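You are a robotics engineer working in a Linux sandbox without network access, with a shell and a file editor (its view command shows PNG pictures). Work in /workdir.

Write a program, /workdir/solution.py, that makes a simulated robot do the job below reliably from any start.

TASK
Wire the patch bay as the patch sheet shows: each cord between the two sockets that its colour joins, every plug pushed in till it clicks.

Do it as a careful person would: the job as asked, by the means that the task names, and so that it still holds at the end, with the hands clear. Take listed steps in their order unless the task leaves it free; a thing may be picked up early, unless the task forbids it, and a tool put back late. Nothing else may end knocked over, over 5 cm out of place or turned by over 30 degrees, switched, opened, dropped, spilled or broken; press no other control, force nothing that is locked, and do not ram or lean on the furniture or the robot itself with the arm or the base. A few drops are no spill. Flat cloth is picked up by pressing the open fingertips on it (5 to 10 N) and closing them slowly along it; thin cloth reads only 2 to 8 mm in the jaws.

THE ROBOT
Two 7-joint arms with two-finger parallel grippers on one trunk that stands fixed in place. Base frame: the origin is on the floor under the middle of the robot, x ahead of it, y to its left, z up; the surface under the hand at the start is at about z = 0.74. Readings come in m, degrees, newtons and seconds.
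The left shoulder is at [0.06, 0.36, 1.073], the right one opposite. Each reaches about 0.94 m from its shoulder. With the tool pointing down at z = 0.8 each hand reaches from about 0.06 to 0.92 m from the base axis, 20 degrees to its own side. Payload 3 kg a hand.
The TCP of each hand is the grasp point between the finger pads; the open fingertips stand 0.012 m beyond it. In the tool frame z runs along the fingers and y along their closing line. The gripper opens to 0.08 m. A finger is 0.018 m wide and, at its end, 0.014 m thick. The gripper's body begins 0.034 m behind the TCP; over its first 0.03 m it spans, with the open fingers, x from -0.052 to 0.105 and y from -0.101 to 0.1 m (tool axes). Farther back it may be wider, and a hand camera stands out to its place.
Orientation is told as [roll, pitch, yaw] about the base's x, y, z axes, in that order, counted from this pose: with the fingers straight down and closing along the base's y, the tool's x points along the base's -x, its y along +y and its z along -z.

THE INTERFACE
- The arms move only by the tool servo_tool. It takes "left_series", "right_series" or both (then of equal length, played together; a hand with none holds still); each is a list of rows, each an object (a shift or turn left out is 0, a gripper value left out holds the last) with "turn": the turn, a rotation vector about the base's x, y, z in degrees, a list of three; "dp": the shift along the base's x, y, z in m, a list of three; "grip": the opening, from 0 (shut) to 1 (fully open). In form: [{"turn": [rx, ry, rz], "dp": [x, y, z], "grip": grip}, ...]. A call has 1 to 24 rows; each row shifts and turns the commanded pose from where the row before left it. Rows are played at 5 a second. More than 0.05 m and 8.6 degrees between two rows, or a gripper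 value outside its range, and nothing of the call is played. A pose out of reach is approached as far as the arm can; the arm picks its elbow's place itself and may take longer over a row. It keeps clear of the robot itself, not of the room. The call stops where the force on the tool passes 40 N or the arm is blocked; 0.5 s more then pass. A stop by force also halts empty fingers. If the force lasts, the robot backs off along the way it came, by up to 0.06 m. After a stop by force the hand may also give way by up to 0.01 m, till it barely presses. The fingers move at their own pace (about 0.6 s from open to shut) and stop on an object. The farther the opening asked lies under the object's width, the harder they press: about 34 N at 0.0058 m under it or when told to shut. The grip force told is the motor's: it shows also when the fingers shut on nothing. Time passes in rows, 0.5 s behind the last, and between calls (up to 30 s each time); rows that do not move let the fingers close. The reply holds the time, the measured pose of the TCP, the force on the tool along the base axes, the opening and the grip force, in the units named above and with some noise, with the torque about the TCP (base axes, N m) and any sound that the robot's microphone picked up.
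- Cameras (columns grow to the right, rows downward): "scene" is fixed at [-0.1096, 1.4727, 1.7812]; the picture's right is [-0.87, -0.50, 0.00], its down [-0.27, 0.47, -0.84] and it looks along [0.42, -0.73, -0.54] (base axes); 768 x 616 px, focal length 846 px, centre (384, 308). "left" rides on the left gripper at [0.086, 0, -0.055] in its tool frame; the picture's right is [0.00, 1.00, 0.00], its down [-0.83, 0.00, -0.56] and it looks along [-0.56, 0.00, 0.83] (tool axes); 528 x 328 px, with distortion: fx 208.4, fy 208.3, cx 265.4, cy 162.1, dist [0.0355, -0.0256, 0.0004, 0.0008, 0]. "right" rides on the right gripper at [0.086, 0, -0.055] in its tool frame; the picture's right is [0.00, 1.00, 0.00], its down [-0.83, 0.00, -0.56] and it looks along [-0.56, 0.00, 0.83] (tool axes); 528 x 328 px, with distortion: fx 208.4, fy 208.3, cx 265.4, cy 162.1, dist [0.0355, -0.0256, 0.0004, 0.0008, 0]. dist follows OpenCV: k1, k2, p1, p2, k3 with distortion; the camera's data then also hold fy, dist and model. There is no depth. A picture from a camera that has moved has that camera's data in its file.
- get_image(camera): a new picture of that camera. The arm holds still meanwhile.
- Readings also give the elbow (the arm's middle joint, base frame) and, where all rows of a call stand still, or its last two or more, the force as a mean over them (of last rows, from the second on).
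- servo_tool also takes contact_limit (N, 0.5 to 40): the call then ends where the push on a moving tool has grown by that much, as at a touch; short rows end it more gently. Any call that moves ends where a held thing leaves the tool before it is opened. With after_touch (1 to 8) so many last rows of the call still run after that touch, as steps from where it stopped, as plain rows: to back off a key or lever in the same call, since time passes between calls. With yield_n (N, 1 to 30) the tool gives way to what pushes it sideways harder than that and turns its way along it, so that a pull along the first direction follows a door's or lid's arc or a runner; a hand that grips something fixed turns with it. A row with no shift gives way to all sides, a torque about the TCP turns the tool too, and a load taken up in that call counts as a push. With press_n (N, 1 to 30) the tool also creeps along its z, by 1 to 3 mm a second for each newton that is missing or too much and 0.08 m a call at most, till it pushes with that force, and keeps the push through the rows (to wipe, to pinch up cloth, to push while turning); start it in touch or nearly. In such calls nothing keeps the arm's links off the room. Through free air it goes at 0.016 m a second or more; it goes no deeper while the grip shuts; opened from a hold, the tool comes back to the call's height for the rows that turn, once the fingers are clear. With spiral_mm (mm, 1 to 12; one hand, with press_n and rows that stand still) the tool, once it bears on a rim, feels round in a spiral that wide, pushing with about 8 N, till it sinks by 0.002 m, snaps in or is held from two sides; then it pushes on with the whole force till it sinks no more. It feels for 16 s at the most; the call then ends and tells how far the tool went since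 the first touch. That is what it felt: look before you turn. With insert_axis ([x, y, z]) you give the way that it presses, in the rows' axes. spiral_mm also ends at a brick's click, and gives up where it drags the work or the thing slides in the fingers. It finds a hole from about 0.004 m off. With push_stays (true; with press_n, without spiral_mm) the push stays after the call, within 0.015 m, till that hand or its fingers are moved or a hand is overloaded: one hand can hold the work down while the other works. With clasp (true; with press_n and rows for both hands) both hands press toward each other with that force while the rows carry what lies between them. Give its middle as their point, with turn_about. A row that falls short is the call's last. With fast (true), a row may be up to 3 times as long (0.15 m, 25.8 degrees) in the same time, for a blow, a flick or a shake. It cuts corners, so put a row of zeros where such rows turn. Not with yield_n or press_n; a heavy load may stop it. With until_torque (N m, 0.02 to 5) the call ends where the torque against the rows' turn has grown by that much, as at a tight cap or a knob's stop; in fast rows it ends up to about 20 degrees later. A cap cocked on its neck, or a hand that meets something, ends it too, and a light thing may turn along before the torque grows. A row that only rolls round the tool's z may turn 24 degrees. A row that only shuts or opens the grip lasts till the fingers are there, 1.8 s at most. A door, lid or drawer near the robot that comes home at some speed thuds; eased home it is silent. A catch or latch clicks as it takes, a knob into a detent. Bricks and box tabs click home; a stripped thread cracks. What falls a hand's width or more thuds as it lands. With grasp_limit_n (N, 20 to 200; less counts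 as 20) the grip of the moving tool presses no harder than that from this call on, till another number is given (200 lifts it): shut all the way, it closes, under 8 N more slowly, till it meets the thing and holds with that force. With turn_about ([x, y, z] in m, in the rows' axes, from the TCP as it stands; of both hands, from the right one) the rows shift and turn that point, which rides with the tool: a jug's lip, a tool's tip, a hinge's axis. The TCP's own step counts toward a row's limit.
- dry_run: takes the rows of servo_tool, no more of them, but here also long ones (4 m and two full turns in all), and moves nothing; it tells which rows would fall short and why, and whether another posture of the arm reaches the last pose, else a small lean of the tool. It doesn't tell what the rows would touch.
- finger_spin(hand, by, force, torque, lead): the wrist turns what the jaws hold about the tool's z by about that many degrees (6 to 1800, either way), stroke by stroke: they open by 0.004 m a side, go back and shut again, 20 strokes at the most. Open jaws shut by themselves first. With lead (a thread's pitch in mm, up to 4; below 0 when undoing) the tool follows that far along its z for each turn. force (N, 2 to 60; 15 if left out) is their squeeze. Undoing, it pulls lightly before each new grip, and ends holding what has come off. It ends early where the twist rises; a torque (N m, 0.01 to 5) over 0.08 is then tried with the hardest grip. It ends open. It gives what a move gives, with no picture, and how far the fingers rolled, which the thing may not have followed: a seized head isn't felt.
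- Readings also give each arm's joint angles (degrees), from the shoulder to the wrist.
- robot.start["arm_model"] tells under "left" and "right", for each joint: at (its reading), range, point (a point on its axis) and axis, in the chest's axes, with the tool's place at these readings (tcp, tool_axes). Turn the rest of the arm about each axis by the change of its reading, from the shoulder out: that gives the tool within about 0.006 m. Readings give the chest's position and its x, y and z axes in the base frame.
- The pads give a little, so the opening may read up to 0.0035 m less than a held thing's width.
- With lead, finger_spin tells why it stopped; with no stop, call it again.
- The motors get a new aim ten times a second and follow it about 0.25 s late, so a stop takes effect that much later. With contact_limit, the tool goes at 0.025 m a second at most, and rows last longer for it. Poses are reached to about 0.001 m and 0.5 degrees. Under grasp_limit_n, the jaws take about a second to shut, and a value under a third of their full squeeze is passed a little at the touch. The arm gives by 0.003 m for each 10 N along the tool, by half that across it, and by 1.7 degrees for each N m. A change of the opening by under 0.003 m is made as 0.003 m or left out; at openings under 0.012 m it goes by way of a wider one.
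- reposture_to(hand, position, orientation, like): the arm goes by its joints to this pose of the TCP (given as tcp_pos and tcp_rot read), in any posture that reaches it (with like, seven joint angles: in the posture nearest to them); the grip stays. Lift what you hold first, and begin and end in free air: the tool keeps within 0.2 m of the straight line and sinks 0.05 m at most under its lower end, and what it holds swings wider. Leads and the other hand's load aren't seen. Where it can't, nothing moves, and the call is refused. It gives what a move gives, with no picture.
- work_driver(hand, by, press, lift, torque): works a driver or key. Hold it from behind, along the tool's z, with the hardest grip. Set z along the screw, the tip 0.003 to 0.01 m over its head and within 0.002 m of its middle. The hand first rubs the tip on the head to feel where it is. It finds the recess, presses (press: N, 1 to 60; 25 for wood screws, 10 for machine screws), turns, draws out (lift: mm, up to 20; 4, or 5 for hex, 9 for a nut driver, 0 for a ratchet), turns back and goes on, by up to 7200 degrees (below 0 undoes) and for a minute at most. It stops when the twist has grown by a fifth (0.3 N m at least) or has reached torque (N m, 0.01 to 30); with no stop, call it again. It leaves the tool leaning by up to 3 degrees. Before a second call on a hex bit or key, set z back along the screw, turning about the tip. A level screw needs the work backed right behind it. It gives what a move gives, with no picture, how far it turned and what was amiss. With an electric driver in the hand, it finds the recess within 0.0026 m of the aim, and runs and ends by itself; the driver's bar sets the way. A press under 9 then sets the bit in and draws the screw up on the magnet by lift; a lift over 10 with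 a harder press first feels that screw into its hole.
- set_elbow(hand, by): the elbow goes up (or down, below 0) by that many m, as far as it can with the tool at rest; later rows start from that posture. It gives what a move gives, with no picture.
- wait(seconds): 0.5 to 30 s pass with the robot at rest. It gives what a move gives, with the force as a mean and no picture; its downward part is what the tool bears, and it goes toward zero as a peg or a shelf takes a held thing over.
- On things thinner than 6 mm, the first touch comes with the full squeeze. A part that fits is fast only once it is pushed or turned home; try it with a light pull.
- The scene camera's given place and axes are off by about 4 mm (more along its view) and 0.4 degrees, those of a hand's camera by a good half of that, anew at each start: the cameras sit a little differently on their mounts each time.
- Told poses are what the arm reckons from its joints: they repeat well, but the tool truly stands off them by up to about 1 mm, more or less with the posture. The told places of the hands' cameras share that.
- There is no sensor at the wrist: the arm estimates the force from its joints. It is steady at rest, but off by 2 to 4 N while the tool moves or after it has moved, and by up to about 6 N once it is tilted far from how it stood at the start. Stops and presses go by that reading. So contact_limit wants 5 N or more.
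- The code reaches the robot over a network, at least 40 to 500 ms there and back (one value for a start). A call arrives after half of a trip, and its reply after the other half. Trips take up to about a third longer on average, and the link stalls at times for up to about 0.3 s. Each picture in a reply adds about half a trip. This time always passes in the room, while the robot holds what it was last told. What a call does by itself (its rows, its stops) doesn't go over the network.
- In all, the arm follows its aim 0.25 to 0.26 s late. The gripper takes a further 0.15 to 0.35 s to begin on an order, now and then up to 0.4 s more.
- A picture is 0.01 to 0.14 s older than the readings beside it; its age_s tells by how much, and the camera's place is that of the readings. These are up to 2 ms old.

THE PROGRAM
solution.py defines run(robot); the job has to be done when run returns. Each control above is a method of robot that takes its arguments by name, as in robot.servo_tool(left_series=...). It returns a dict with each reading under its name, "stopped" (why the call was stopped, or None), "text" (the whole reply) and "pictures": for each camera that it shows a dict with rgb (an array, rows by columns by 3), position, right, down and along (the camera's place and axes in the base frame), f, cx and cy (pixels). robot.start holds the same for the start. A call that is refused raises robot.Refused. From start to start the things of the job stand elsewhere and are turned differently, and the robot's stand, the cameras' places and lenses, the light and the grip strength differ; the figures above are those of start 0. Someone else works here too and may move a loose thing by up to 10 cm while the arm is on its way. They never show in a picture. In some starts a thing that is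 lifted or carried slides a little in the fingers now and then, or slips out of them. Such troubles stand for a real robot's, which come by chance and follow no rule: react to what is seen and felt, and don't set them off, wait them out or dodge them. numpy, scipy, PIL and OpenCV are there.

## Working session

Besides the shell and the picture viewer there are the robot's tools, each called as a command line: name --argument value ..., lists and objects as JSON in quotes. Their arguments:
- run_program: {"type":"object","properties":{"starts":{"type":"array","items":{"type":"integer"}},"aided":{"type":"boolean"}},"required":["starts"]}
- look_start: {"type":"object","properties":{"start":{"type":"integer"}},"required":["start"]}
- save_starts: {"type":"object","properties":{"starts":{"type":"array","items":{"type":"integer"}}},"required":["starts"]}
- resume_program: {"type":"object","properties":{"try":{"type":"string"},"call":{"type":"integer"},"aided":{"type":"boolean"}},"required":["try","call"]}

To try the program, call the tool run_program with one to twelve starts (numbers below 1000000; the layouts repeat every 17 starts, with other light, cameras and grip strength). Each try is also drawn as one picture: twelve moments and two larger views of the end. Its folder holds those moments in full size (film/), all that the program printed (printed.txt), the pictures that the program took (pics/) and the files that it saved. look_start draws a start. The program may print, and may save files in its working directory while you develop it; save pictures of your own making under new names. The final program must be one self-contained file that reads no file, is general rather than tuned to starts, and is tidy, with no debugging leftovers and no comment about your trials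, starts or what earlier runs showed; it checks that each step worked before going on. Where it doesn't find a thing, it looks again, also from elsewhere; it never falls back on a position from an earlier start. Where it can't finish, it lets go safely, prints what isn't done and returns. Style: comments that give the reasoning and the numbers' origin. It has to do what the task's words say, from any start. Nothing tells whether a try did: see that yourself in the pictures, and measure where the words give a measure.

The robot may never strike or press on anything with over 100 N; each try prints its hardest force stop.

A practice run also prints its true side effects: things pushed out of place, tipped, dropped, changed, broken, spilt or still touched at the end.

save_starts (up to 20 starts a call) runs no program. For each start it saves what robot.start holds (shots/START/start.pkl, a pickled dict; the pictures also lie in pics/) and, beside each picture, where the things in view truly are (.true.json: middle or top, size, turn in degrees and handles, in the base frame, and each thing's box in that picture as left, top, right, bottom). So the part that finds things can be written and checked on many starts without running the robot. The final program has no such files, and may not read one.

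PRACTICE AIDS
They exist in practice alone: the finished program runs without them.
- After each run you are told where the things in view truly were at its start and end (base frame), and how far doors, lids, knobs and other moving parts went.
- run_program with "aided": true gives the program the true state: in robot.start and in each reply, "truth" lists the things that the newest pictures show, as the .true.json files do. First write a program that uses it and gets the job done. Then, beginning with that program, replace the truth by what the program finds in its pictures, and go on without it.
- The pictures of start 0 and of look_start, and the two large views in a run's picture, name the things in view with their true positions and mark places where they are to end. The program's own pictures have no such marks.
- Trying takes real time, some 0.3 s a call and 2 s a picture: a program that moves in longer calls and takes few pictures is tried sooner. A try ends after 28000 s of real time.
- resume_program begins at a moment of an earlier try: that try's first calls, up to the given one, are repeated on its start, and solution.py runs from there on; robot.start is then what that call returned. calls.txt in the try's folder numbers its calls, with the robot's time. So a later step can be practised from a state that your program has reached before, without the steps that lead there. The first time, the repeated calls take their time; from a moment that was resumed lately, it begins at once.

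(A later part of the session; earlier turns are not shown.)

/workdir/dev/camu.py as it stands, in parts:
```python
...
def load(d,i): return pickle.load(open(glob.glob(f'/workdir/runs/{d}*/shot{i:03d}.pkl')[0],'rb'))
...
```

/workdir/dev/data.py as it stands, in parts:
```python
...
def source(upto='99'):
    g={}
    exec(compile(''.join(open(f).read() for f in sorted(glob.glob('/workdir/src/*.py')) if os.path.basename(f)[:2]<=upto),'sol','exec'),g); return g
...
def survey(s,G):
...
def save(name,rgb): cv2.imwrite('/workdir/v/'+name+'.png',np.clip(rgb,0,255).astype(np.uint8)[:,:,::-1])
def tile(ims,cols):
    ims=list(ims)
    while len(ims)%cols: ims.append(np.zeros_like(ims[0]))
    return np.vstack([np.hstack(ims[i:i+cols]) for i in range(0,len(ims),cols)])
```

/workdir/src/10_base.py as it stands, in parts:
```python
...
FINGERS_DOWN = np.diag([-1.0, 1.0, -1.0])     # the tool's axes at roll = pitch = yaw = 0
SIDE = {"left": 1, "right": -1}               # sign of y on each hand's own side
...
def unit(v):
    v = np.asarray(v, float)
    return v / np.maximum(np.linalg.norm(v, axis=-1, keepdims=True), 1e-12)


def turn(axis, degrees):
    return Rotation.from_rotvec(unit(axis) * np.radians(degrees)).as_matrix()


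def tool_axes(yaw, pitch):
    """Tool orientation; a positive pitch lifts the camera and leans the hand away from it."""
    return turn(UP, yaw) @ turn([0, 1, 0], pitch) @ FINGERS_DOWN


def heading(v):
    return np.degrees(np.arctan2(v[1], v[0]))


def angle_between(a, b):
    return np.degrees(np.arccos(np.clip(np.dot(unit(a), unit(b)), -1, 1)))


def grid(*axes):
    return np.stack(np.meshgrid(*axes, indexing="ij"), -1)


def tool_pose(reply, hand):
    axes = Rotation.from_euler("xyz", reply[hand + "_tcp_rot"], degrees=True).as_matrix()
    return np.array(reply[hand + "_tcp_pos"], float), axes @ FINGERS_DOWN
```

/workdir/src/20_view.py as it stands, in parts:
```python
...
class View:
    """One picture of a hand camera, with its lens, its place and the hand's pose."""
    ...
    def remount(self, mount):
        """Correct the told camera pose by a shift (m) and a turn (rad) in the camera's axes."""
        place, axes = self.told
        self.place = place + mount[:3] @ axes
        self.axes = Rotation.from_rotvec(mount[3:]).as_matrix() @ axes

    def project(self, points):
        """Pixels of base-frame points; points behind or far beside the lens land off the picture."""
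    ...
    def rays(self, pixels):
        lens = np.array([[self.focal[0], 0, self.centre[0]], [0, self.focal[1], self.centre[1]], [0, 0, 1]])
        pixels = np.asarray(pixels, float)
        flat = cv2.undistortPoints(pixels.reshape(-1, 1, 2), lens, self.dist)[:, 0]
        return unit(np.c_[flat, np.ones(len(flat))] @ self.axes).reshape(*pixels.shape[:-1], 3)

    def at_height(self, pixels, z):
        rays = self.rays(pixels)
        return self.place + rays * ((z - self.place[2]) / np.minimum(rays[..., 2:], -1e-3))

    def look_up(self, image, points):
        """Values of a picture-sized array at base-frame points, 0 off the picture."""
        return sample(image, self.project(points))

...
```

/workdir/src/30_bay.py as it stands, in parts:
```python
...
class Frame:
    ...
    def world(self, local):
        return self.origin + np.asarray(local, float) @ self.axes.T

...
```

View /workdir/v/m.png

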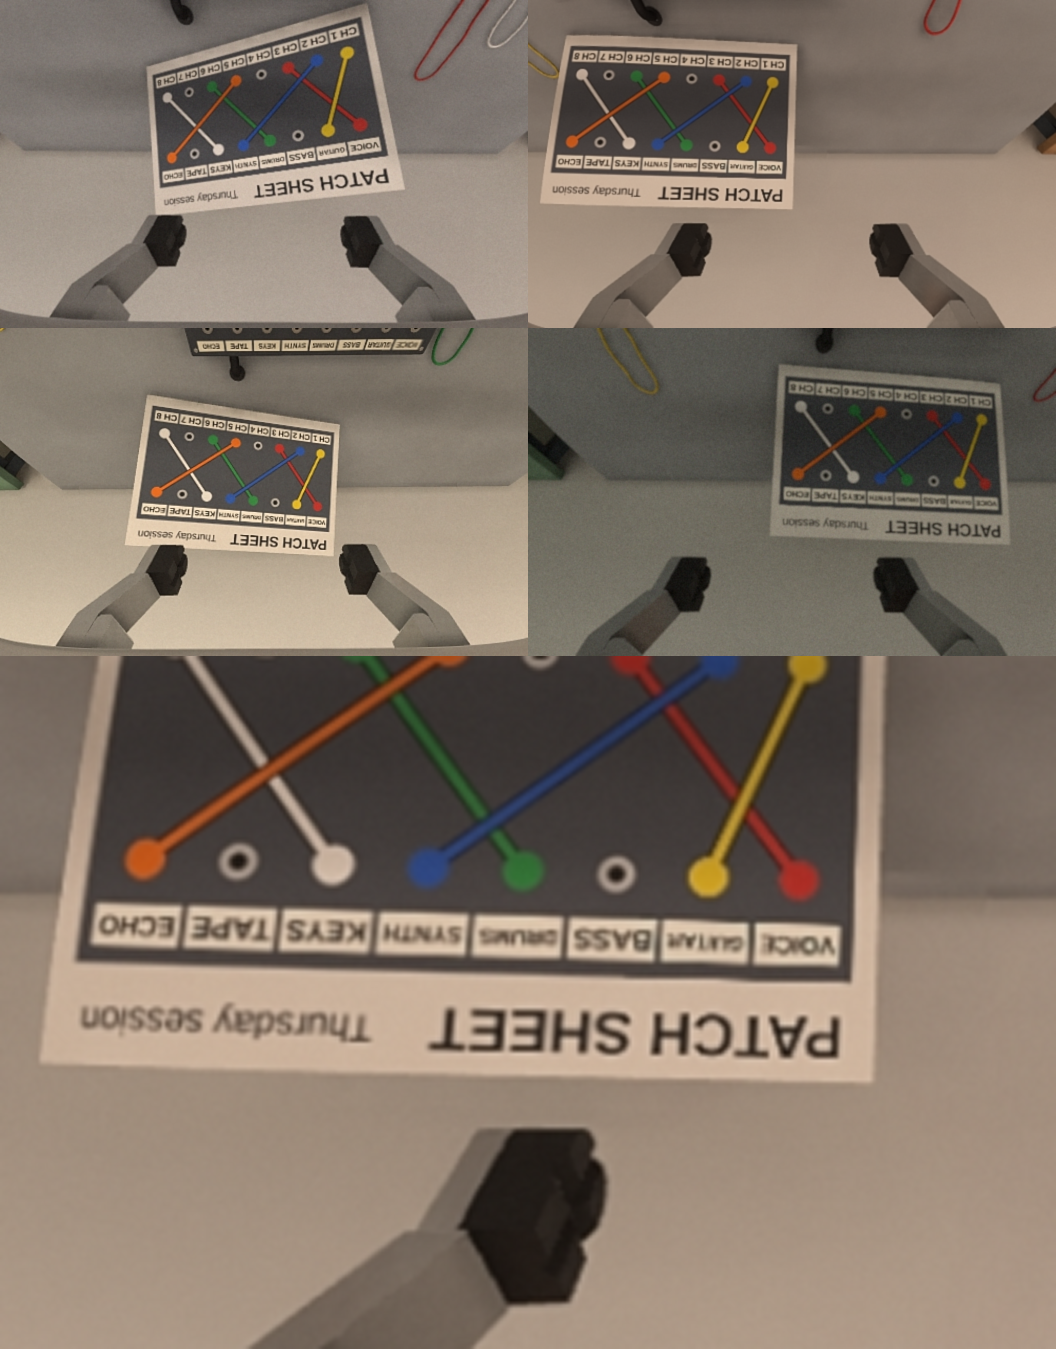

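```bash
cd /workdir && cat > dev/t3.py <<'E'
from data import *
G=source(); globals().update({k:v for k,v in G.items() if not k.startswith('__')})
fits=pickle.load(open('dev/fits.pkl','rb'))
def panel(view):
    grey=view.rgb.mean(2); lev=np.median(grey[view.free>0])
    out=[]
    for c in cv2.findContours(((grey<0.75*lev)&(view.free>0)).astype(np.uint8),cv2.RETR_EXTERNAL,cv2.CHAIN_APPROX_NONE)[0]:
        hull=cv2.convexHull(c); q=cv2.approxPolyDP(hull,0.02*cv2.arcLength(hull,True),True)[:,0]
        if len(q)==4 and cv2.contourArea(q)>5000 and q.min()>1:
            r=view.rays(q); o=np.argsort(-r[:,2]/np.abs(r[:,0])); o=[*sorted(o[:2],key=lambda i:-r[i,1]),*sorted(o[2:],key=lambda i:-r[i,1])]
            out.append(r[o])
    return out
ims=[]
for s in range(17):
    V=survey(s,G)[4:6]
    for v in V: v.remount(fits[s][2][v.hand])
    R=[panel(v) for v in V]
    if not all(len(r)==1 for r in R): print(s,[len(r) for r in R]); continue
    P=[]
    for k in range(4):
        A=sum(np.eye(3)-np.outer(r[0][k],r[0][k]) for r in R); b=sum((np.eye(3)-np.outer(r[0][k],r[0][k]))@v.place for r,v in zip(R,V)); P.append(np.linalg.solve(A,b))
    P=np.array(P); u=(P[0]-P[1]+P[2]-P[3])/2; w=(P[0]+P[1]-P[2]-P[3])/2
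    print(s,P.mean(0),'%.4f %.4f yaw %.1f lean %.1f'%(np.linalg.norm(u),np.linalg.norm(w),heading(u)-90,angle_between(w,UP)),[ (t['name'],t['centre'],t.get('size')) for v in V[:1] for t in v.truth if 'sheet' in t['name']])
    g=grid(np.arange(0.15,-0.15,-0.001),np.arange(0.25,-0.25,-0.001)); ims.append(V[0].look_up(V[0].rgb,P.mean(0)+g[...,:1]*unit(w)+g[...,1:]*unit(u)))
im=np.mean(ims,0); im=cv2.resize(im,None,fx=2,fy=2)
for k in range(0,1000,100): cv2.line(im,(k,0),(k,10),(255,0,0)); cv2.line(im,(0,k),(10,k),(255,0,0))
save('m',im*1.3)
E
python dev/t3.py
```

```text
0 [0.8998 0.0825 0.8619] 0.3897 0.2250 yaw -11.3 lean 29.8 []
1 [0.8815 0.051  0.8626] 0.3882 0.2229 yaw -6.6 lean 30.3 []
2 [ 0.8238 -0.0367  0.8624] 0.3893 0.2241 yaw -2.9 lean 29.9 []
3 [ 1.0105 -0.1168  0.8626] 0.3916 0.2242 yaw 6.2 lean 30.1 []
4 [0.8723 0.0238 0.8628] 0.3891 0.2226 yaw -0.7 lean 29.9 []
5 [ 0.8735 -0.0304  0.862 ] 0.3910 0.2237 yaw 3.6 lean 29.8 []
6 [0.8372 0.0065 0.8624] 0.3898 0.2233 yaw -4.4 lean 30.2 []
7 [0.8766 0.0464 0.8603] 0.3915 0.2244 yaw -8.4 lean 30.7 [('patch sheet', [0.905, 0.043, 0.873], [0.42, 0.193, 0.265])]
8 [0, 1]
9 [0.8974 0.0428 0.8627] 0.3895 0.2229 yaw -7.8 lean 29.8 []
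10 [ 0.9308 -0.027   0.8607] 0.3910 0.2233 yaw -6.1 lean 30.3 []
11 [ 0.8152 -0.0429  0.8615] 0.3913 0.2247 yaw -5.9 lean 29.7 []
12 [1, 2]
13 [0.8666 0.1766 0.8246] 0.4440 0.2503 yaw 2.4 lean 46.5 []
14 [0.8573 0.0618 0.8617] 0.3896 0.2251 yaw 4.7 lean 29.5 []
15 [ 0.9028 -0.011   0.8637] 0.3903 0.2224 yaw -7.5 lean 30.7 []
16 [0.8892 0.0122 0.8627] 0.3897 0.2230 yaw 7.0 lean 29.8 []
```

View /workdir/v/m.png

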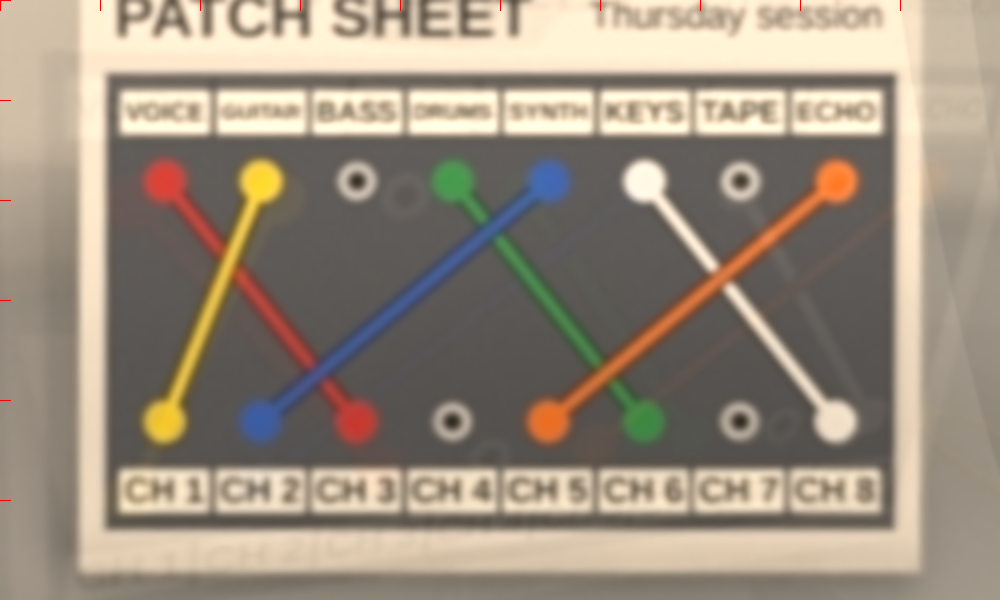

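```bash
cd /workdir && cat > dev/t4.py <<'E'
from data import *
G=source(); globals().update({k:v for k,v in G.items() if not k.startswith('__')})
fits=pickle.load(open('dev/fits.pkl','rb'))
st=pickle.load(open('shots/16/start.pkl','rb'))
ims=[]
for f,c,yaw in [('002_start16/shot005',[0.443,0.18,0.747],-6),('002_start16/shot003',[0.443,0.18,0.747],-6)]:
    p=pickle.load(open(f'runs/{f}.pkl','rb')); v=View(p,'left',st,fits[16][2]['left'])
    a=np.array([np.cos(np.radians(yaw)),np.sin(np.radians(yaw)),0]); l=np.cross(UP,a)
    g=grid(np.arange(-0.015,0.015,0.0001),np.arange(-0.05,0.05,0.0001))
    im=v.look_up(v.rgb,np.array(c)+g[...,1:]*a+g[...,:1]*l).copy()*1.4
    for k in range(0,1000,100): cv2.line(im,(k,0),(k,20),(255,0,0))
    ims.append(im)
# mean white and red plug in survey
for col in ('white','red'):
  acc=[]
  for s in range(17):
    for v in survey(s,G)[:1]:
        v.remount(fits[s][2][v.hand])
        for t in v.truth:
            if t['name']==col+' cord plug' and abs(t['centre'][1]-v.place[1])<0.12 and t['centre'][0]<0.62:
                a=np.radians(t['yaw']+90); a=np.array([np.cos(a),np.sin(a),0]); a*=np.sign(a[0]); l=np.cross(UP,a)
                acc.append(v.look_up(v.rgb,np.array(t['centre'])+g[...,1:]*a+g[...,:1]*l))
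  ims.append(np.mean(acc,0)*1.2)
save('m',np.vstack(ims))
E
python dev/t4.py
```

```text
(no output)
```

View /workdir/v/m.png

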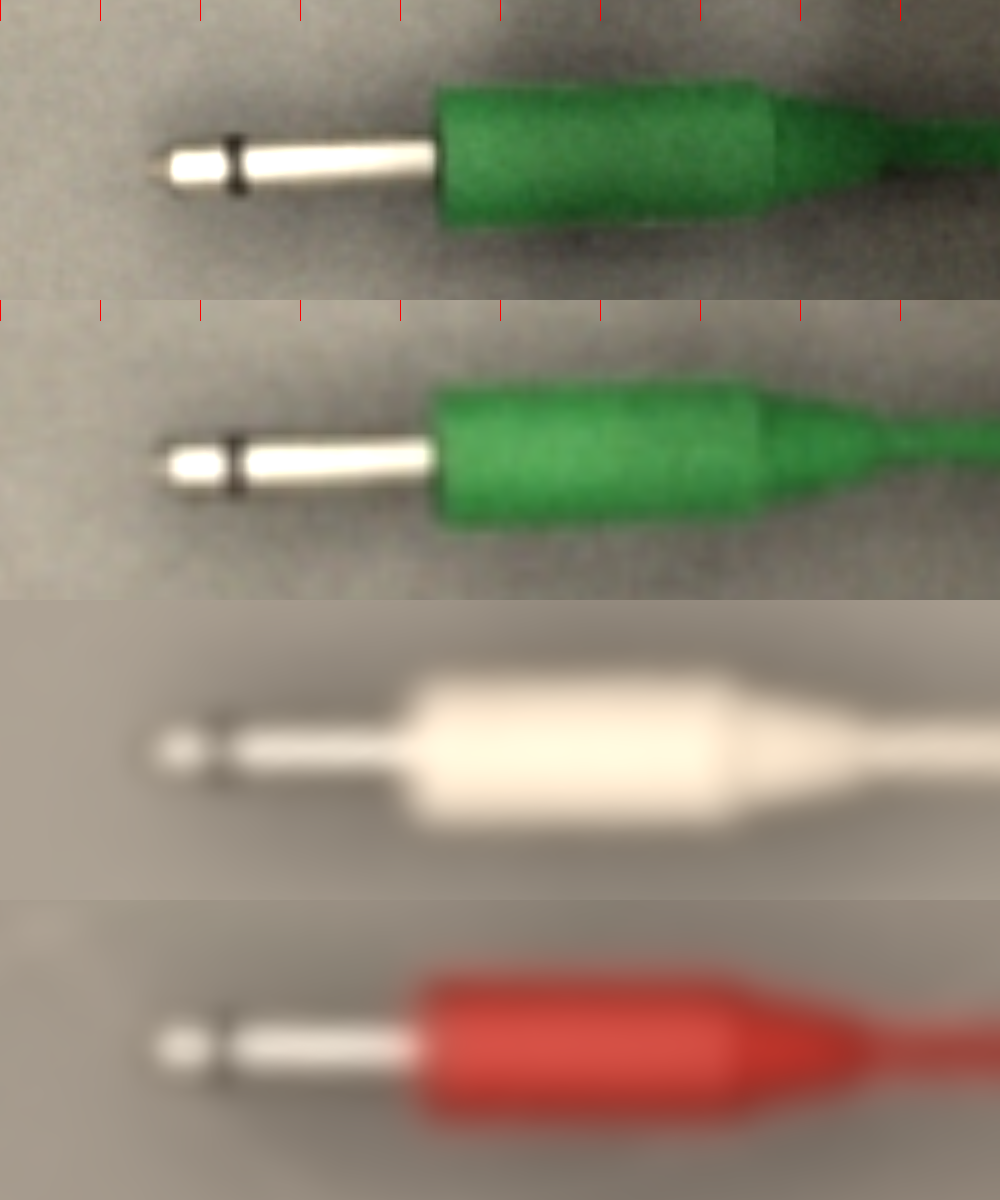

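```bash
cd /workdir && cat > src/35_sheet.py <<'E'


# ---------------------------------------------------------------------------
# Colours, and the patch sheet
# ---------------------------------------------------------------------------

# Hue, its tolerance (degrees) and saturation of the cords, once the picture is balanced to grey.
HUES = {"red": (2, 9, 0.62), "orange": (22, 10, 0.74), "yellow": (48, 13, 0.74),
        "green": (131, 35, 0.5), "blue": (224, 30, 0.59)}
COLOURS = [*HUES, "white"]


def balanced(view):
    """The picture divided by the table's grey: table, wall and case are all near neutral."""
    seen = view.rgb[view.free > 0][::7]
    return view.rgb / np.median(seen[seen.mean(1) > 0.5 * np.percentile(seen.mean(1), 80)], 0)


def colour_shares(rgb):
    """{colour: how much of each pixel it covers, 0 to 1} for a balanced picture."""
    hue = cv2.cvtColor(cv2.GaussianBlur(rgb, (0, 0), 0.7), cv2.COLOR_RGB2HSV)[..., 0]
    value = rgb.max(2)
    saturation = (value - rgb.min(2)) / np.maximum(value, 0.2 + 0.5 * value)     # damps the grain in the dark
    shares = {}
    for colour, (middle, width, full) in HUES.items():
        off = np.abs((hue - middle + 180) % 360 - 180)
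        shares[colour] = np.clip(3.5 - 3 * off / width, 0, 1) * np.clip((saturation / full - 0.2) / 0.6, 0, 1)
    # White is 1.6 times as light as the table on top, and about 1.2 times towards its flanks.
    shares["white"] = np.clip((rgb.min(2) - 1.0) / 0.35, 0, 1) * np.clip(3 - saturation / 0.08, 0, 1)
    return shares


PANEL_HALF = (0.195, 0.112)                   # the sheet's dark panel: half width, half height
DOT_PITCH, DOT_GAP = 0.048, 0.12              # the dots on it that stand for the sockets
SHEET_HALF_WIDTH, SHEET_SPAN = 0.21, (-0.14, 0.17)    # the whole sheet, from the panel's middle
SHEET_HEIGHT, SHEET_LEAN = TABLE + 0.122, 30


class Sheet(Frame):
    """The origin is the panel's middle; z runs up the leaning face and x into it."""

    def __init__(self, x, y, z, yaw, lean):
        super().__init__(x, y, z, yaw)
        self.axes = self.axes @ turn([0, 1, 0], lean)

    def dot(self, socket):
        row, column = socket
        return self.world([0, ((COLUMNS - 1) / 2 - column) * DOT_PITCH, (0.5 - row) * DOT_GAP])


def dark_quadrilaterals(view):
    """Corner pixels (upper left, upper right, lower left, lower right) of large dark shapes."""
    grey = balanced(view).mean(2)
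    for level in (0.75, 0.65, 0.85):
        dark = ((grey < level) & (view.free > 0)).astype(np.uint8)
        for outline in cv2.findContours(dark, cv2.RETR_LIST, cv2.CHAIN_APPROX_SIMPLE)[0]:
            hull = cv2.convexHull(outline)
            corners = cv2.approxPolyDP(hull, 0.02 * cv2.arcLength(hull, True), True)[:, 0]
            if len(corners) == 4 and cv2.contourArea(corners) > 5000:
                rays = view.rays(corners)
                top_first = np.argsort(-rays[:, 2] / np.abs(rays[:, 0]))
                order = [i for pair in top_first.reshape(2, 2) for i in sorted(pair, key=lambda i: -rays[i, 1])]
                yield corners[order]


def read_dots(view, sheet):
    """{colour: its two sockets}, or None unless every dot is clearly a colour or an empty ring."""
    rgb = balanced(view)
    shares = colour_shares(rgb)
    grey = rgb.mean(2)
    paper = np.median(view.look_up(grey, sheet.world([(0, y, -PANEL_HALF[1] - 0.01) for y in (-0.1, 0, 0.1)])))
    disc = grid([0], [-0.002, 0, 0.002], [-0.002, 0, 0.002]).reshape(-1, 3) @ sheet.axes.T
    wiring = {}
    for socket in SOCKETS:
        points = sheet.dot(socket) + disc
        if view.look_up(view.free, points).min() < 1:
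            return None
        colour = max(HUES, key=lambda c: view.look_up(shares[c], points).mean())
        if view.look_up(shares[colour], points).mean() < 0.5:
            # A white dot is filled, an unused socket's ring has a black middle.
            colour = "white" if view.look_up(grey, points).min() > 0.7 * paper else None
        if colour:
            wiring.setdefault(colour, []).append(socket)
    return wiring if len(wiring) > 1 and all(len(ends) == 2 for ends in wiring.values()) else None


def read_sheet(view):
    """(sheet, wiring) from one picture, or None."""
    model = np.array([(0, y * PANEL_HALF[0], z * PANEL_HALF[1]) for z in (1, -1) for y in (1, -1)])
    for corners in dark_quadrilaterals(view):
        def misfit(x):
            errors = (view.project(Sheet(*x).world(model)) - corners).ravel()
            return np.r_[errors, (x[2] - SHEET_HEIGHT) / 0.003, x[4] - SHEET_LEAN]

        fit = optimize.least_squares(misfit, [*view.at_height(corners.mean(0), SHEET_HEIGHT), 0, SHEET_LEAN],
                                     x_scale=[0.01, 0.01, 0.01, 1, 1])
        if np.abs(fit.fun).max() < 2.5 and (wiring := read_dots(view, Sheet(*fit.x))):
            return Sheet(*fit.x), wiring
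    return None
E
cat > src/40_plug.py <<'E'


# ---------------------------------------------------------------------------
# Plugs
# ---------------------------------------------------------------------------

# Places along a plug, from the middle of its barrel towards the tip.
TIP, SHOULDER, HEEL, TAIL = 0.0445, 0.016, -0.016, -0.0285
BARREL, PIN = 0.007, 0.0032                   # radii
LYING = TABLE + BARREL                        # height of a plug's axis when it lies flat
TABLE_EXTENT = ((0.28, 1.0), (-0.85, 0.85))   # where plugs are looked for


class Plug:
    def __init__(self, colour, middle, pin, score=1.0):
        self.colour, self.middle, self.pin, self.score = colour, np.asarray(middle, float), unit(pin), score

    def at(self, along):
        return self.middle + np.multiply.outer(along, self.pin)


def paint(view, image, corners, value):
    """Fill the outline of a flat quadrilateral given in the base frame."""
    corners = np.asarray(corners)
    edges = np.linspace(corners, np.roll(corners, -1, 0), 10, axis=1).reshape(-1, 3)    # the lens bends them
    cv2.fillPoly(image, [np.round(view.project(edges)).astype(np.int32)], value)


def add_evidence(view, bay, sheet):
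    """Give the view a map for each colour: +1 on that colour, -1 off it, 0 where the picture can't tell."""
    shares = colour_shares(balanced(view))
    loop = np.array([(1, 1), (1, -1), (-1, -1), (-1, 1)])
    known = view.free.copy()
    face = [(0, y * (SHEET_HALF_WIDTH + 0.005), SHEET_SPAN[z > 0] + 0.005 * z) for y, z in loop]
    paint(view, known, sheet.world(face), 0)
    no_print = known.copy()                   # the label strips and socket rings are as light as white plugs
    for side in (1, -1):
        strip = [(side * (LABEL_BAND[x > 0] + 0.002 * x), y * BAY_HALF[1], 0) for x, y in loop]
        paint(view, no_print, bay.world(strip), 0)
    for socket in SOCKETS:
        paint(view, no_print, bay.socket(socket) + np.c_[loop * 0.0075, np.zeros(4)], 0)
    anything = sum(shares[colour] for colour in HUES)
    view.evidence = {}
    for colour, share in shares.items():
        covered = np.clip(anything - (share if colour in HUES else 0), 0, 1)    # another cord may lie on top
        signed = (2 * share - 1 + covered) * (known if colour in HUES else no_print)
        view.evidence[colour] = cv2.GaussianBlur(np.clip(signed, -1, 1).astype(np.float32), (0, 0), 0.6)
    view.shares = shares


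# The outline of barrel and cone as (place along the plug, radius), then the same for the pin and the cord.
FLANK = np.array([(s, BARREL) for s in np.linspace(0.014, -0.014, 7)]
                 + [(-0.0185, 0.0052), (-0.022, 0.0043), (-0.0255, 0.0035)])


def outline_score(views, colour, middles, pins):
    """How well plugs at these poses match the pictures: about 0.8 for a plug, 0.35 for bare cord."""
    total = weight = 0
    along, radius = FLANK.T
    for view in views:
        sight = middles - view.place
        distance = np.linalg.norm(sight, axis=1, keepdims=True)
        sight = sight / distance
        end_on = (sight * pins).sum(1, keepdims=True)
        across = unit(np.cross(pins, sight))
        ahead = unit(pins - end_on * sight)                       # the pin's direction in the picture
        rim = np.cross(across, pins) * -np.sign(end_on)           # the side of the shoulder that shows foremost
        margin = np.maximum(1.3 * distance / view.focal[0], 0.001)
        axis = middles[:, None] + along[:, None] * pins[:, None]
        inside, outside = [axis[:, ::2]], []
        for side in (1, -1):
            inside.append(axis + side * (radius - margin)[..., None] * across[:, None])
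            outside.append(axis + side * (radius + margin)[..., None] * across[:, None])
            for spread in (0.7, 0.8, 0.9):
                edge = middles + SHOULDER * pins + BARREL * (side * spread * across + np.sqrt(1 - spread ** 2) * rim)
                inside.append((edge - margin * ahead - side * 0.5 * margin * across)[:, None])
                outside.append((edge + margin * ahead)[:, None])
        inside, outside = np.concatenate(inside, 1), np.concatenate(outside, 1)
        values = view.look_up(view.evidence[colour], np.concatenate([inside, outside], 1))
        count = inside.shape[1]
        nearness = 1 / distance.mean()                            # a nearer picture tells more
        total = total + nearness * (values[:, :count].mean(1) - values[:, count:].mean(1)) / 2
        weight += nearness
    slope = np.abs(pins[:, 2])
    lowest = np.minimum(middles[:, 2] - SHOULDER * slope - BARREL * np.sqrt(1 - np.minimum(slope, 1) ** 2),
                        middles[:, 2] + TIP * pins[:, 2])
    return total / weight - 30 * np.maximum(TABLE - 0.001 - lowest, 0)


def refine(views, plug, shift=0.003, tilt=0.2, flat=False):
    """Climb to the best pose nearby: sample round the estimate, move to the best tenth, and narrow in."""
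    random = np.random.default_rng(0)
    mean = np.r_[plug.middle, plug.pin]
    spread = np.diag([shift] * 3 + [tilt] * 3)
    for _ in range(8):
        trials = mean + random.standard_normal((160, 6)) @ spread
        if flat:
            trials[:, 2], trials[:, 5] = LYING, 0
        trials[:, 3:] = unit(trials[:, 3:])
        best = trials[np.argsort(-outline_score(views, plug.colour, trials[:, :3], trials[:, 3:]))[:20]]
        steps, mean = best - (mean + best.mean(0)) / 2, best.mean(0)
        spread = np.linalg.cholesky(steps.T @ steps / len(best) * 1.2 + 1e-10 * np.eye(6)).T
    score = outline_score(views, plug.colour, mean[None, :3], unit(mean[None, 3:]))[0]
    return Plug(plug.colour, mean[:3], mean[3:], score)


def settle(views, plug, shift=0.003, tilt=0.2):
    """The refined pose; flat on the table where that fits as well, since it is then known much better."""
    plug = refine(views, plug, shift, tilt)
    if plug.middle[2] < LYING + 0.005 and abs(plug.pin[2]) < 0.25:
        flat = refine(views, plug, 0.002, 0.05, flat=True)
        if flat.score > plug.score - 0.025:
            return flat
    return plug


def barrel_seeds(views, colour):
    """Points where the colour is too thick for a cord in one picture and also shows in the others."""
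    soft = [cv2.GaussianBlur(view.evidence[colour], (0, 0), 1.5) for view in views]
    heights = np.arange(LYING, TABLE + 0.2, 0.002)
    seeds = []
    for view, image in zip(views, soft):
        thickness = cv2.distanceTransform((view.evidence[colour] > 0).astype(np.uint8), cv2.DIST_L2, 5)
        thickness = cv2.GaussianBlur(thickness, (0, 0), 1.5)
        peaks = np.argwhere((thickness == ndimage.maximum_filter(thickness, 9)) & (thickness > 1.5))
        for v, u in peaks[np.argsort(-thickness[tuple(peaks.T)])][:40]:
            points = np.array([view.at_height([u, v], z) for z in heights])
            radius = thickness[v, u] * ((points - view.place) @ view.axes[2]) / view.focal[0]
            fits = (radius > 0.003) & (radius < 0.011) & (points[:, 2] < view.place[2] - 0.05)
            for axis, (low, high) in enumerate(TABLE_EXTENT):
                fits &= (points[:, axis] > low) & (points[:, axis] < high)
            support = sum(other.look_up(values, points) for other, values in zip(views, soft) if other is not view)
            support = np.where(fits, support - 2 * (heights - LYING), -9)
            if support.max() > 0.3:
                seeds.append((support.max() + 200 * radius[support.argmax()], points[support.argmax()]))
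    kept = []
    for _, point in sorted(seeds, key=lambda seed: -seed[0]):
        if all(np.linalg.norm(point - other) > 0.014 for other in kept):
            kept.append(point)
    return kept[:8]


def sphere(count):
    z = np.linspace(-1, 1, count)
    angle = np.arange(count) * np.pi * (3 - np.sqrt(5))
    return np.c_[np.sqrt(1 - z * z) * np.cos(angle), np.sqrt(1 - z * z) * np.sin(angle), z]


def showing(views, colour, point):
    """The views in which a plug at this point would be in sight."""
    around = point + 0.015 * sphere(12)
    return [view for view in views if np.abs(view.look_up(view.evidence[colour], around)).mean() > 0.35]


def find_plugs(views, colour):
    """The plugs of a colour that at least two of the views show, the best match first."""
    directions = sphere(400)
    plugs = []
    for seed in barrel_seeds(views, colour):
        seen = showing(views, colour, seed)
        if len(seen) < 2 or any(np.linalg.norm(p.at([0.008, -0.008, -0.02]) - seed, axis=1).min() < 0.009 for p in plugs):
            continue
        pins = np.tile(directions, (3, 1))
        middles = seed + np.repeat([-0.006, 0, 0.006], len(directions))[:, None] * pins
        best = outline_score(seen, colour, middles, pins).argmax()
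        first = settle(seen, Plug(colour, middles[best], pins[best]))
        # Barrel and cone are nearly alike end for end, so the other way round gets its own try.
        plug = max(first, settle(seen, Plug(colour, first.at(-0.004), -first.pin)), key=lambda p: p.score)
        plug.debug = first.score, len(seen)
        if plug.score > 0.42:
            plugs.append(plug)
    plugs.sort(key=lambda p: -p.score)
    return [p for i, p in enumerate(plugs) if all(np.linalg.norm(p.middle - q.middle) > 0.012 for q in plugs[:i])]
E
cat > dev/t5.py <<'E'
from data import *
import time
G=source(); globals().update({k:v for k,v in G.items() if not k.startswith('__')})
fits=pickle.load(open('dev/fits.pkl','rb'))
E=[]
for s in range(17):
    V=survey(s,G)
    for v in V: v.remount(fits[s][2][v.hand])
    bay=Bay(*fits[s][0],fits[s][1])
    r=[read_sheet(v) for v in V[4:6]]; ok=[x for x in r if x]
    sheet,w=ok[0]
    print(s,len(ok),sheet.origin.round(3),round(sheet.yaw),np.abs(ok[0][0].origin-ok[-1][0].origin).max().round(4),all(x[1]=={'red':[(0,0),(1,2)],'yellow':[(0,1),(1,0)],'green':[(0,3),(1,5)],'blue':[(0,4),(1,1)],'white':[(0,5),(1,7)],'orange':[(0,7),(1,4)]} for x in ok),end=' ')
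    T={(t['name'],tuple(t['centre'])):t for v in V for t in v.truth if 'plug' in t['name']}.values()
    t0=time.time()
    for v in V[:4]: add_evidence(v,bay,sheet)
    for c in COLOURS:
        P=find_plugs(V[:4],c); print(c[0],end=':')
        for p in P:
            cen=p.at(0.008); tt=[t for t in T if t['name'].startswith(c)]
            msg='%.2f'%p.score
            if p.pin[0]>0: msg+='REV'
            if p.middle[2]>0.7471: msg+='^%d'%(1e3*(p.middle[2]-0.747))
            if tt:
                t=min(tt,key=lambda t:np.linalg.norm(t['centre']-cen)); e=cen-t['centre']; a=(heading(p.pin)-t['yaw'])%180-90
                if np.linalg.norm(e)>0.003 or abs(a)>4: msg+='(%d,%d)'%(1e3*np.linalg.norm(e),a)
                else: E.append([*e*1e3,a])
            print(msg,end=' ')
    print('%.1fs'%(time.time()-t0))
print(np.mean(E,0),np.std(E,0),len(E))
E
python dev/t5.py
```

```text
0 2 [0.898 0.083 0.863] -11 0.0016 True Traceback (most recent call last):
  File "/workdir/dev/t5.py", line 15, in <module>
    for v in V[:4]: add_evidence(v,bay,sheet)
                    ~~~~~~~~~~~~^^^^^^^^^^^^^
  File "sol", line 401, in add_evidence
TypeError: tuple indices must be integers or slices, not numpy.bool
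```

```bash
cd /workdir && sed -i 's/SHEET_SPAN\[z > 0\]/SHEET_SPAN[int(z > 0)]/; s/LABEL_BAND\[x > 0\]/LABEL_BAND[int(x > 0)]/' src/40_plug.py && python dev/t5.py
```

```text
0 2 [0.898 0.083 0.863] -11 0.0016 True r:0.90 0.88 o:0.88 0.69 y:0.84 0.83 g:0.92(0,-5) 0.89 0.53(78,68) 0.49REV(97,72) b:0.91 0.90 w:0.64^5(7,8) 0.45REV^52(50,21) 1.5s
1 2 [0.881 0.051 0.862] -6 0.0011 True r:0.88 0.86 o:0.89 0.89 y:0.79^1 0.77 0.48 0.45REV 0.44REV g:0.91 0.90 b:0.91 0.89 0.64(61,-81) 0.62(67,86) w:0.78^4(6,6) 0.78^4(5,1) 1.8s
2 2 [ 0.822 -0.036  0.864] -3 0.0023 True r:0.88 0.87^2 0.49^4(75,13) 0.44^11(102,30) o:0.80 0.78 y:0.77 0.73(41,0) g:0.93 0.93 b:0.75 0.73(6,-2) w:0.80^4(4,-1) 0.69^3(3,0) 1.2s
3 2 [ 1.01  -0.116  0.862] 6 0.0011 True r:0.89 0.76 o:0.80 0.73 y:0.84 0.82(41,0) 0.52^8(196,-32) g:0.92 0.92(3,0) b:0.87 0.77 w:0.78^3(4,1) 0.76^3(4,0) 1.3s
4 2 [0.872 0.024 0.863] -1 0.0014 True r:0.91 0.89 o:0.85 0.84 y:0.87 0.84 g:0.94 0.94 b:0.92 0.91 w:0.84^4(4,-2) 0.78^4(4,0) 1.2s
5 2 [ 0.872 -0.03   0.863] 3 0.0003 True r:0.84 0.83 o:0.84 0.84 y:0.86 0.85 g:0.89 0.85 b:0.93 0.80 w:0.84^4(3,0) 0.80^4(4,-1) 1.2s
6 2 [0.837 0.007 0.862] -5 0.0011 True r:0.81^2 0.80^2(3,-1) o:0.83 0.80 y:0.82 0.70 g:0.94 0.93 b:0.88 0.67(14,1) 0.42(82,-61) w:0.86^4(4,0) 0.82^5(5,0) 1.4s
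7 2 [0.875 0.046 0.862] -8 0.0014 True r:0.89 0.89 o:0.87 0.82 y:0.80 0.73 g:0.86(0,85) 0.81(1,4) b:0.89 0.89 w:0.82^4(3,-3) 0.68^3(2,-6) 1.2s
8 1 [ 0.917 -0.214  0.863] -10 0.0 True r:0.94 0.94 o:0.88 0.87 y:0.91 0.87 g:0.93 0.79 b:0.89 0.73 0.60(79,85) 0.56REV^8(96,35) w:0.84^3(4,-1) 0.79^3(3,0) 1.6s
9 2 [0.897 0.044 0.863] -8 0.0007 True r:0.92 0.77 o:0.83 0.83 y:0.91 0.88 g:0.95 0.95 b:0.92 0.89 0.53^58(146,-21) 0.53REV^50(185,80) 0.50REV^63(177,-32) 0.48REV^45(188,21) w:0.87^3(3,0) 0.84^4(4,0) 1.6s
10 2 [ 0.929 -0.027  0.863] -6 0.0015 True r:0.86 0.78 o:0.80 0.68 y:0.87 0.86 g:0.96(0,12) 0.96 b:0.85 0.75 w:0.75^4(5,0) 0.70^3(3,0) 1.4s
11 2 [ 0.814 -0.042  0.862] -6 0.0025 True r:0.89 0.77 o:0.81 0.77 y:0.74 0.65 g:0.90 0.89 b:0.91 0.89 w:0.83^4(4,0) 0.80^4(4,-1) 1.2s
12 2 [0.915 0.139 0.862] 9 0.0019 True r:0.88 0.87 o:0.88 0.80 y:0.82 0.81 g:0.93 0.92 b:0.94 0.92 w:0.82^6(8,3) 0.68^7(9,8) 1.2s
13 1 [0.823 0.148 0.864] 15 0.0 True r:0.92 0.89 o:0.93 0.85(1,29) 0.51REV(111,29) y:0.71 0.66(17,-1) 0.43REV(209,-35) g:0.92(3,-2) 0.77(3,-23) b:0.93 0.92 w:0.77^3(4,0) 1.4s
14 2 [0.857 0.063 0.862] 4 0.0024 True r:0.91 0.88 o:0.83 0.83 y:0.62^52 0.59^6 g:0.90 0.86 b:0.92 0.88 0.43REV(58,-81) w:0.76^3(4,-1) 0.62^0 1.4s
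15 2 [ 0.902 -0.011  0.863] -7 0.0018 True r:0.89 0.88 o:0.75 0.74 y:0.85 0.84 g:0.91 0.90 b:0.95 0.91 w:0.78^3(2,-5) 0.67^2(1,-5) 1.2s
16 2 [0.889 0.013 0.862] 7 0.0021 True r:0.87 0.86 o:0.86 0.85 y:0.81 0.78 g:0.95 0.93 b:0.91 0.90 0.55(72,-73) 0.48REV^9(105,81) w:0.88^3(3,0) 0.87^3 1.5s
[ 0.5197  0.0667  0.0495 -0.0915] [0.9897 0.5733 0.3372 0.8535] 140
```

```bash
cd /workdir && python - <<'E'
s=open('src/40_plug.py').read()
s=s.replace('''    shares = colour_shares(balanced(view))
    loop =''','''    rgb = balanced(view)
    shares = colour_shares(rgb)
    loop =''')
s=s.replace('''    view.shares = shares
''','''    view.shares, view.grey, view.coloured, view.known = shares, rgb.mean(2), np.minimum(anything, 1), known
''')
s=s.replace('''    along, radius = FLANK.T
    for view in views:
        sight = middles - view.place''','''    along, radius = FLANK.T
    shown = middles
    if colour == "white":         # only its lit upper side stands out from the table
        shown, radius = middles + WHITE_LIFT * (UP - pins[:, 2:] * pins), radius * 0.92
    for view in views:
        sight = shown - view.place''')
s=s.replace("axis = middles[:, None] + along","axis = shown[:, None] + along").replace("edge = middles + SHOULDER * pins + BARREL * (","edge = shown + SHOULDER * pins + radius[0] * (")
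s=s.replace('''# The outline of barrel and cone as (place along the plug, radius), then the same for the pin and the cord.''','''WHITE_LIFT = 0.0035
# The outline of barrel and cone as (place along the plug, radius).''')
s=s.replace('''def refine(views''','''def pin_score(views, plug):
    """0 to 1: a bare metal pin stands out ahead of the barrel, and ends at the tip."""
    scores = []
    for view in views:
        across = unit(np.cross(plug.pin, plug.middle - view.place))
        axis = plug.at(np.r_[np.linspace(0.021, 0.033, 5), 0.041, np.linspace(0.051, 0.057, 3)])
        strip = axis[:, None] + np.array([-6, -2, -1, 0, 1, 2, 6])[:, None] * 0.001 * across
        if view.look_up(view.known, axis).mean() < 0.7:
            continue
        grey = view.look_up(view.grey, strip)
        contrast = np.minimum(*[np.abs(grey[:, 1:-1] - grey[:, [k]]).max(1) for k in (0, -1)])
        metal = np.clip(contrast / 0.25 - 0.3, 0, 1) * (1 - view.look_up(view.coloured, axis))
        scores.append(metal[:6].mean() * (1 - 0.7 * metal[6:].min()))
    return np.mean(scores) if scores else 0.5


def refine(views''')
s=s.replace('''        first = settle(seen, Plug(colour, middles[best], pins[best]))
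        # Barrel and cone are nearly alike end for end, so the other way round gets its own try.
        plug = max(first, settle(seen, Plug(colour, first.at(-0.004), -first.pin)), key=lambda p: p.score)
        plug.debug = first.score, len(seen)
        if plug.score > 0.42:
''','''        first = settle(seen, Plug(colour, middles[best], pins[best]))
        # Barrel and cone are nearly alike end for end, so the other way round gets its own try.
        both = [first, settle(seen, Plug(colour, first.at(-0.004), -first.pin))]
        for plug in both:
            plug.debug = plug.score, pin_score(seen, plug)
            plug.score += 0.3 * (pin_score(seen, plug) - 1)
        plug = max(both, key=lambda p: p.score)
        if plug.score > 0.3:
''')
open('src/40_plug.py','w').write(s)
t=open('dev/t5.py').read()
t=t.replace("msg='%.2f'%p.score","msg='%.0f/%.0f'%(p.score*100,p.debug[1]*10)")
t=t.replace(t[t.index("    print(s,len(ok)"):t.index("    T={")],"    print(s,end=' ')\n")
open('dev/t5.py','w').write(t)
E
python dev/t5.py
```

```text
0 r:90/10 88/10 o:88/10 69/10 y:84/10 83/10 g:92/10(0,-5) 89/10 30/2(78,68) b:91/10 90/10 w:50/3^2(4,6) 39/6^54(62,12) 1.7s
1 r:83/8 81/8 o:89/10 88/10 y:79/10^1 77/10 g:91/10 90/10 b:91/10 89/10 36/1(61,-81) 33/0(67,86) w:72/6 71/5 2.1s
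2 r:88/10 87/10^2 o:80/10 78/10 y:75/9 72/10(41,0) g:93/10 93/10 b:58/4 51/2(6,-2) w:80/9 66/8 1.2s
3 r:89/10 76/10 o:77/9 63/7 y:84/10 82/10(41,0) g:92/10 91/10(3,0) b:87/10 77/10 w:84/10 82/10 1.5s
4 r:91/10 89/10 o:85/10 84/10 y:87/10 84/10 g:94/10 94/10 b:92/10 90/10 w:88/10 83/10 1.4s
5 r:84/10 81/9 o:84/10 84/10 y:86/10 85/10 g:89/10 78/8 b:93/10 80/10 w:88/10 84/10 1.4s
6 r:74/8^2(3,-1) 67/5^2 o:83/10 80/10 y:80/9 70/10 g:88/8 87/8 b:88/10 47/3(14,1) w:89/10 85/10 1.5s
7 r:89/10 89/10 o:83/9 75/8 y:77/9 68/8 g:84/10(0,85) 76/8(1,4) b:89/10 88/10 w:86/10 74/10 1.4s
8 r:94/10 94/10 o:88/10 87/10 y:90/10 87/10 g:93/10 76/9 b:89/10 73/10 31/1(79,85) w:88/10 85/10 1.8s
9 r:92/10 77/10 o:69/5 65/4 y:91/10 88/10 g:93/10 91/9 b:92/10 89/10 44/9REV^45(188,21) 33/3^58(146,-21) 31/4REV^62(190,-39) w:90/9 87/10 1.7s
10 r:68/4 57/3 o:80/10 68/10 y:81/8 81/8 g:96/10(0,12) 96/10 b:85/10 75/10 w:80/10 77/10 1.5s
11 r:89/10 77/10 o:81/10 77/10 y:55/4 54/6 g:90/10 89/10 b:90/10 89/10 w:87/10 84/10 1.3s
12 r:88/10 87/10 o:84/9 80/10 y:82/10 81/10 g:93/10 92/10 b:93/10 91/10 w:70/4^3(4,2) 60/5^3(5,5) 1.4s
13 r:85/8 80/7 o:93/10 83/9(1,29) y:71/10 40/2(17,-1) g:92/10(3,-2) 77/10(3,-23) b:93/10 92/10 w:84/10 1.5s
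14 r:79/7 74/4 o:83/10 83/10 y:58/9^52 44/5^6 g:90/10 84/9 b:92/10 88/10 w:74/8 59/8 1.5s
15 r:89/10 88/10 o:73/10 72/9 y:85/10 84/10 g:91/10 90/10 b:95/10 91/10 w:83/10 70/10 1.3s
16 r:87/10 86/10 o:86/10 84/10 y:81/10 78/10 g:95/10 93/10 b:91/10 90/10 w:92/10 90/10 1.8s
[ 0.5782  0.1025  0.0253 -0.1265] [1.0038 0.6187 0.2318 0.8685] 167
```

```bash
cd /workdir && python - <<'E'
s=open('src/10_base.py').read()
a=s.index('def tool_axes'); b=s.index('def heading')
s=s[:a]+'''def tool_axes(angles):
    """Tool orientation for (yaw, pitch, roll); a positive pitch lifts the camera and leans the hand away from it."""
    return Rotation.from_euler("ZYX", angles, degrees=True).as_matrix() @ FINGERS_DOWN


def as_pose(hand, position, axes):
    """[x, y, z, yaw, pitch, roll], the yaw counted the way that the wrist turns: 60 +- 160 degrees inward."""
    angles = Rotation.from_matrix(axes @ FINGERS_DOWN).as_euler("ZYX", degrees=True)
    middle = -60 * SIDE[hand]
    angles[..., 0] = (angles[..., 0] - middle + 180) % 360 - 180 + middle
    return np.concatenate([position, angles], -1)


def shifted(pose, by):
    return pose + np.concatenate([by, np.zeros_like(by)], -1)


'''+s[b:]
open('src/10_base.py','w').write(s)
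E
cat > src/50_arm.py <<'E'


# ---------------------------------------------------------------------------
# What the arm can reach, and what the hand would touch
# ---------------------------------------------------------------------------

REST = np.array([0.0, -10.0, 0.0, 135.0, 0.0, 55.0, 0.0])    # joint angles with the hand ahead of its shoulder


class Arm:
    """The arm's joints, worked for many poses at once."""

    def __init__(self, start, hand):
        model, chest = start["arm_model"][hand], np.array(start["chest axes"])
        self.zero = np.array(model["at"])
        self.low, self.high = np.array(model["range"]).T
        self.points = start["chest position"] + np.array(model["point"]) @ chest
        self.joint_axes = unit(np.array(model["axis"]) @ chest)
        self.tcp, self.tool = tool_pose(start, hand)
        _, _, tcp, tool = self.forward(REST[None])
        self.rest_pose = as_pose(hand, tcp[0], tool[0])

    def forward(self, joints):
        rotation, offset = np.tile(np.eye(3), (len(joints), 1, 1)), np.zeros((len(joints), 3))
        points, axes = [], []
        for point, axis, angle in zip(self.points, self.joint_axes, np.radians(joints - self.zero).T):
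            points.append(rotation @ point + offset)
            axes.append(rotation @ axis)
            rotation = rotation @ Rotation.from_rotvec(angle[:, None] * axis).as_matrix()
            offset = points[-1] - rotation @ point
        return np.stack(points, 1), np.stack(axes, 1), rotation @ self.tcp + offset, rotation @ self.tool

    def postures(self, poses):
        """Follow a straight way from rest to each pose. Returns joint angles, their places and the miss in m."""
        joints = np.tile(REST, (len(poses), 1))
        for share in np.r_[np.linspace(0, 1, 13)[1:], np.ones(8)]:
            goal = self.rest_pose + share * (poses - self.rest_pose)
            points, axes, tcp, tool = self.forward(joints)
            twist = Rotation.from_matrix(tool_axes(goal[:, 3:]) @ tool.transpose(0, 2, 1)).as_rotvec()
            error = np.c_[goal[:, :3] - tcp, 0.3 * twist]        # a radian counts as 0.3 m
            jacobian = np.concatenate([np.cross(axes, tcp[:, None] - points), 0.3 * axes], 2)
            inverse = jacobian @ np.linalg.inv(jacobian.transpose(0, 2, 1) @ jacobian + 4e-4 * np.eye(6))
            pull = 0.1 * np.radians(REST - joints) * (share < 1)
            rest = error - np.einsum("nj,nji->ni", pull, jacobian)
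            step = np.degrees(pull + np.einsum("nji,ni->nj", inverse, rest))
            joints = np.clip(joints + np.clip(step, -20, 20), self.low, self.high)
        return joints, points, np.linalg.norm(error, axis=1)
E
cat > dev/t6.py <<'E'
from data import *
import re,time
G=source(); globals().update({k:v for k,v in G.items() if not k.startswith('__')})
st=pickle.load(open('shots/16/start.pkl','rb'))
A={h:Arm(st,h) for h in SIDE}; print(A['left'].rest_pose,A['right'].rest_pose)
seen=[]
for f in ['002_start16','003_start16','004_start16','006_start3']:
    for l in open(f'runs/{f}/printed.txt'):
        m=re.search(r'real \S+ (\[.*?\]) (\[.*?\]) F.* q (\[.*?\])',l)
        if not m: continue
        p,r,q=[np.array(eval(x)) for x in m.groups()]
        h=min(SIDE,key=lambda h:np.linalg.norm(A[h].forward(q[None])[2][0]-p))
        pose=as_pose(h,p,tool_axes(r[::-1]))
        if any(np.abs((pose-x)*[300,300,300,1,1,1]).max()<18 for x in seen): continue
        seen.append(pose); j,pts,miss=A[h].postures(pose[None])
        print(h[0],pose[:3].round(2),pose[3:].round(),q.round().astype(int),j[0].round().astype(int),miss.round(3))
t=time.time(); A['left'].postures(np.tile(pose,(500,1))); print(time.time()-t)
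E
python dev/t6.py
```

```text
[ 0.5362  0.36    1.0391 -0.0211 -0.0078  0.0033] [ 0.5362 -0.36    1.0387  0.0167 -0.0095  0.0001]
l [0.55 0.3  0.95] [  0. -20.   0.] [  3  -3   4 151  -9  13  15] [  1  -3   6 151  -9  13  15] [0.]
r [0.62 0.   0.9 ] [-0. 30. -0.] [20 51 13 66  5 90 30] [21 50 12 66  5 90 30] [0.]
l [ 0.62 -0.    0.95] [ -0. -20.   0.] [ 32  22   1 112 -22  31  51] [ 25  22   9 112 -28  32  55] [0.]
r [ 0.5  -0.25  0.95] [ 0. -0. -0.] [ 15  -5  -1 145   0  40  14] [  6  -5   8 145   1  40  13] [0.]
l [0.45 0.18 0.85] [-6. 40. -0.] [ 10  24  11 121   6  74  12] [ 11  24  10 121   6  74  12] [0.]
l [0.45 0.18 0.78] [-6. 40. -0.] [ 11  34  10 120   5  67  12] [ 11  33   9 120   5  67  12] [0.]
l [0.45 0.18 0.9 ] [  0. -50.  -0.] [133  68 -74 153 138  20 -54] [-71 -37 111 169   9 -33  47] [0.024]
l [0.45 0.18 1.05] [  1. -50.  -1.] [ 155   46 -107  161   83    4  -25] [-16 -39  49 170  -5  -7  42] [0.]
l [0.45 0.18 1.17] [ -1. -50.   1.] [ 155   66 -125  157   59   31  -12] [  0 -48  29 161  -4  16  32] [0.]
r [ 0.5  -0.35  1.05] [ 0. -0.  0.] [  3 -17  -1 140   0  57   2] [  1 -17   1 140   0  57   1] [0.]
l [0.45 0.18 0.9 ] [ 0. 20.  0.] [ 13   6   9 137   8  56  17] [ 11   6  11 137   7  56  17] [0.]
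l [0.42 0.12 1.14] [-0. -0. -0.] [ 17 -24  15 132   6  71  28] [ 13 -24  18 132   8  71  27] [0.]
l [0.4  0.1  1.06] [  0. -10.   0.] [ 18 -26  21 147   4  49  35] [ 14 -26  24 147   6  49  34] [0.]
l [0.55 0.06 0.93] [  0. -30.   0.] [  4  13  26 132 -65  21  87] [ 17  12  12 132 -61  19  85] [0.]
l [0.69 0.02 0.86] [ -0. -42.  -0.] [ 13  39  16 103 -94  24 107] [ 52  42 -31 105 -64   3  98] [0.]
l [0.56 0.02 1.01] [  0. -10.  -0.] [-31  27  72 116 -41  54  62] [ 18  10  18 118 -13  45  44] [0.]
l [0.56 0.09 0.87] [ 6. 12. -0.] [-29  45  61 113 -38  60  57] [ 16  25  11 115   3  51  31] [0.]
l [0.56 0.09 0.79] [ 6. 12.  0.] [-23  53  53 111 -45  54  59] [ 18  35   9 114   1  42  31] [0.]
l [ 0.63 -0.07  0.87] [  0. -46.  -0.] [   7   42   37  104 -103   44  114] [ 42  36  -5 103 -85  24 115] [0.]
l [ 0.63 -0.06  0.81] [  0. -45.  -0.] [  10   49   33  101 -108   43  118] [ 52  45 -18 100 -84  17 119] [0.015]
l [ 0.51 -0.07  1.01] [ -0. -10.   0.] [-17  30  69 111 -42  58  71] [ 23  13  23 113 -16  49  55] [0.]
0.05179023742675781
```

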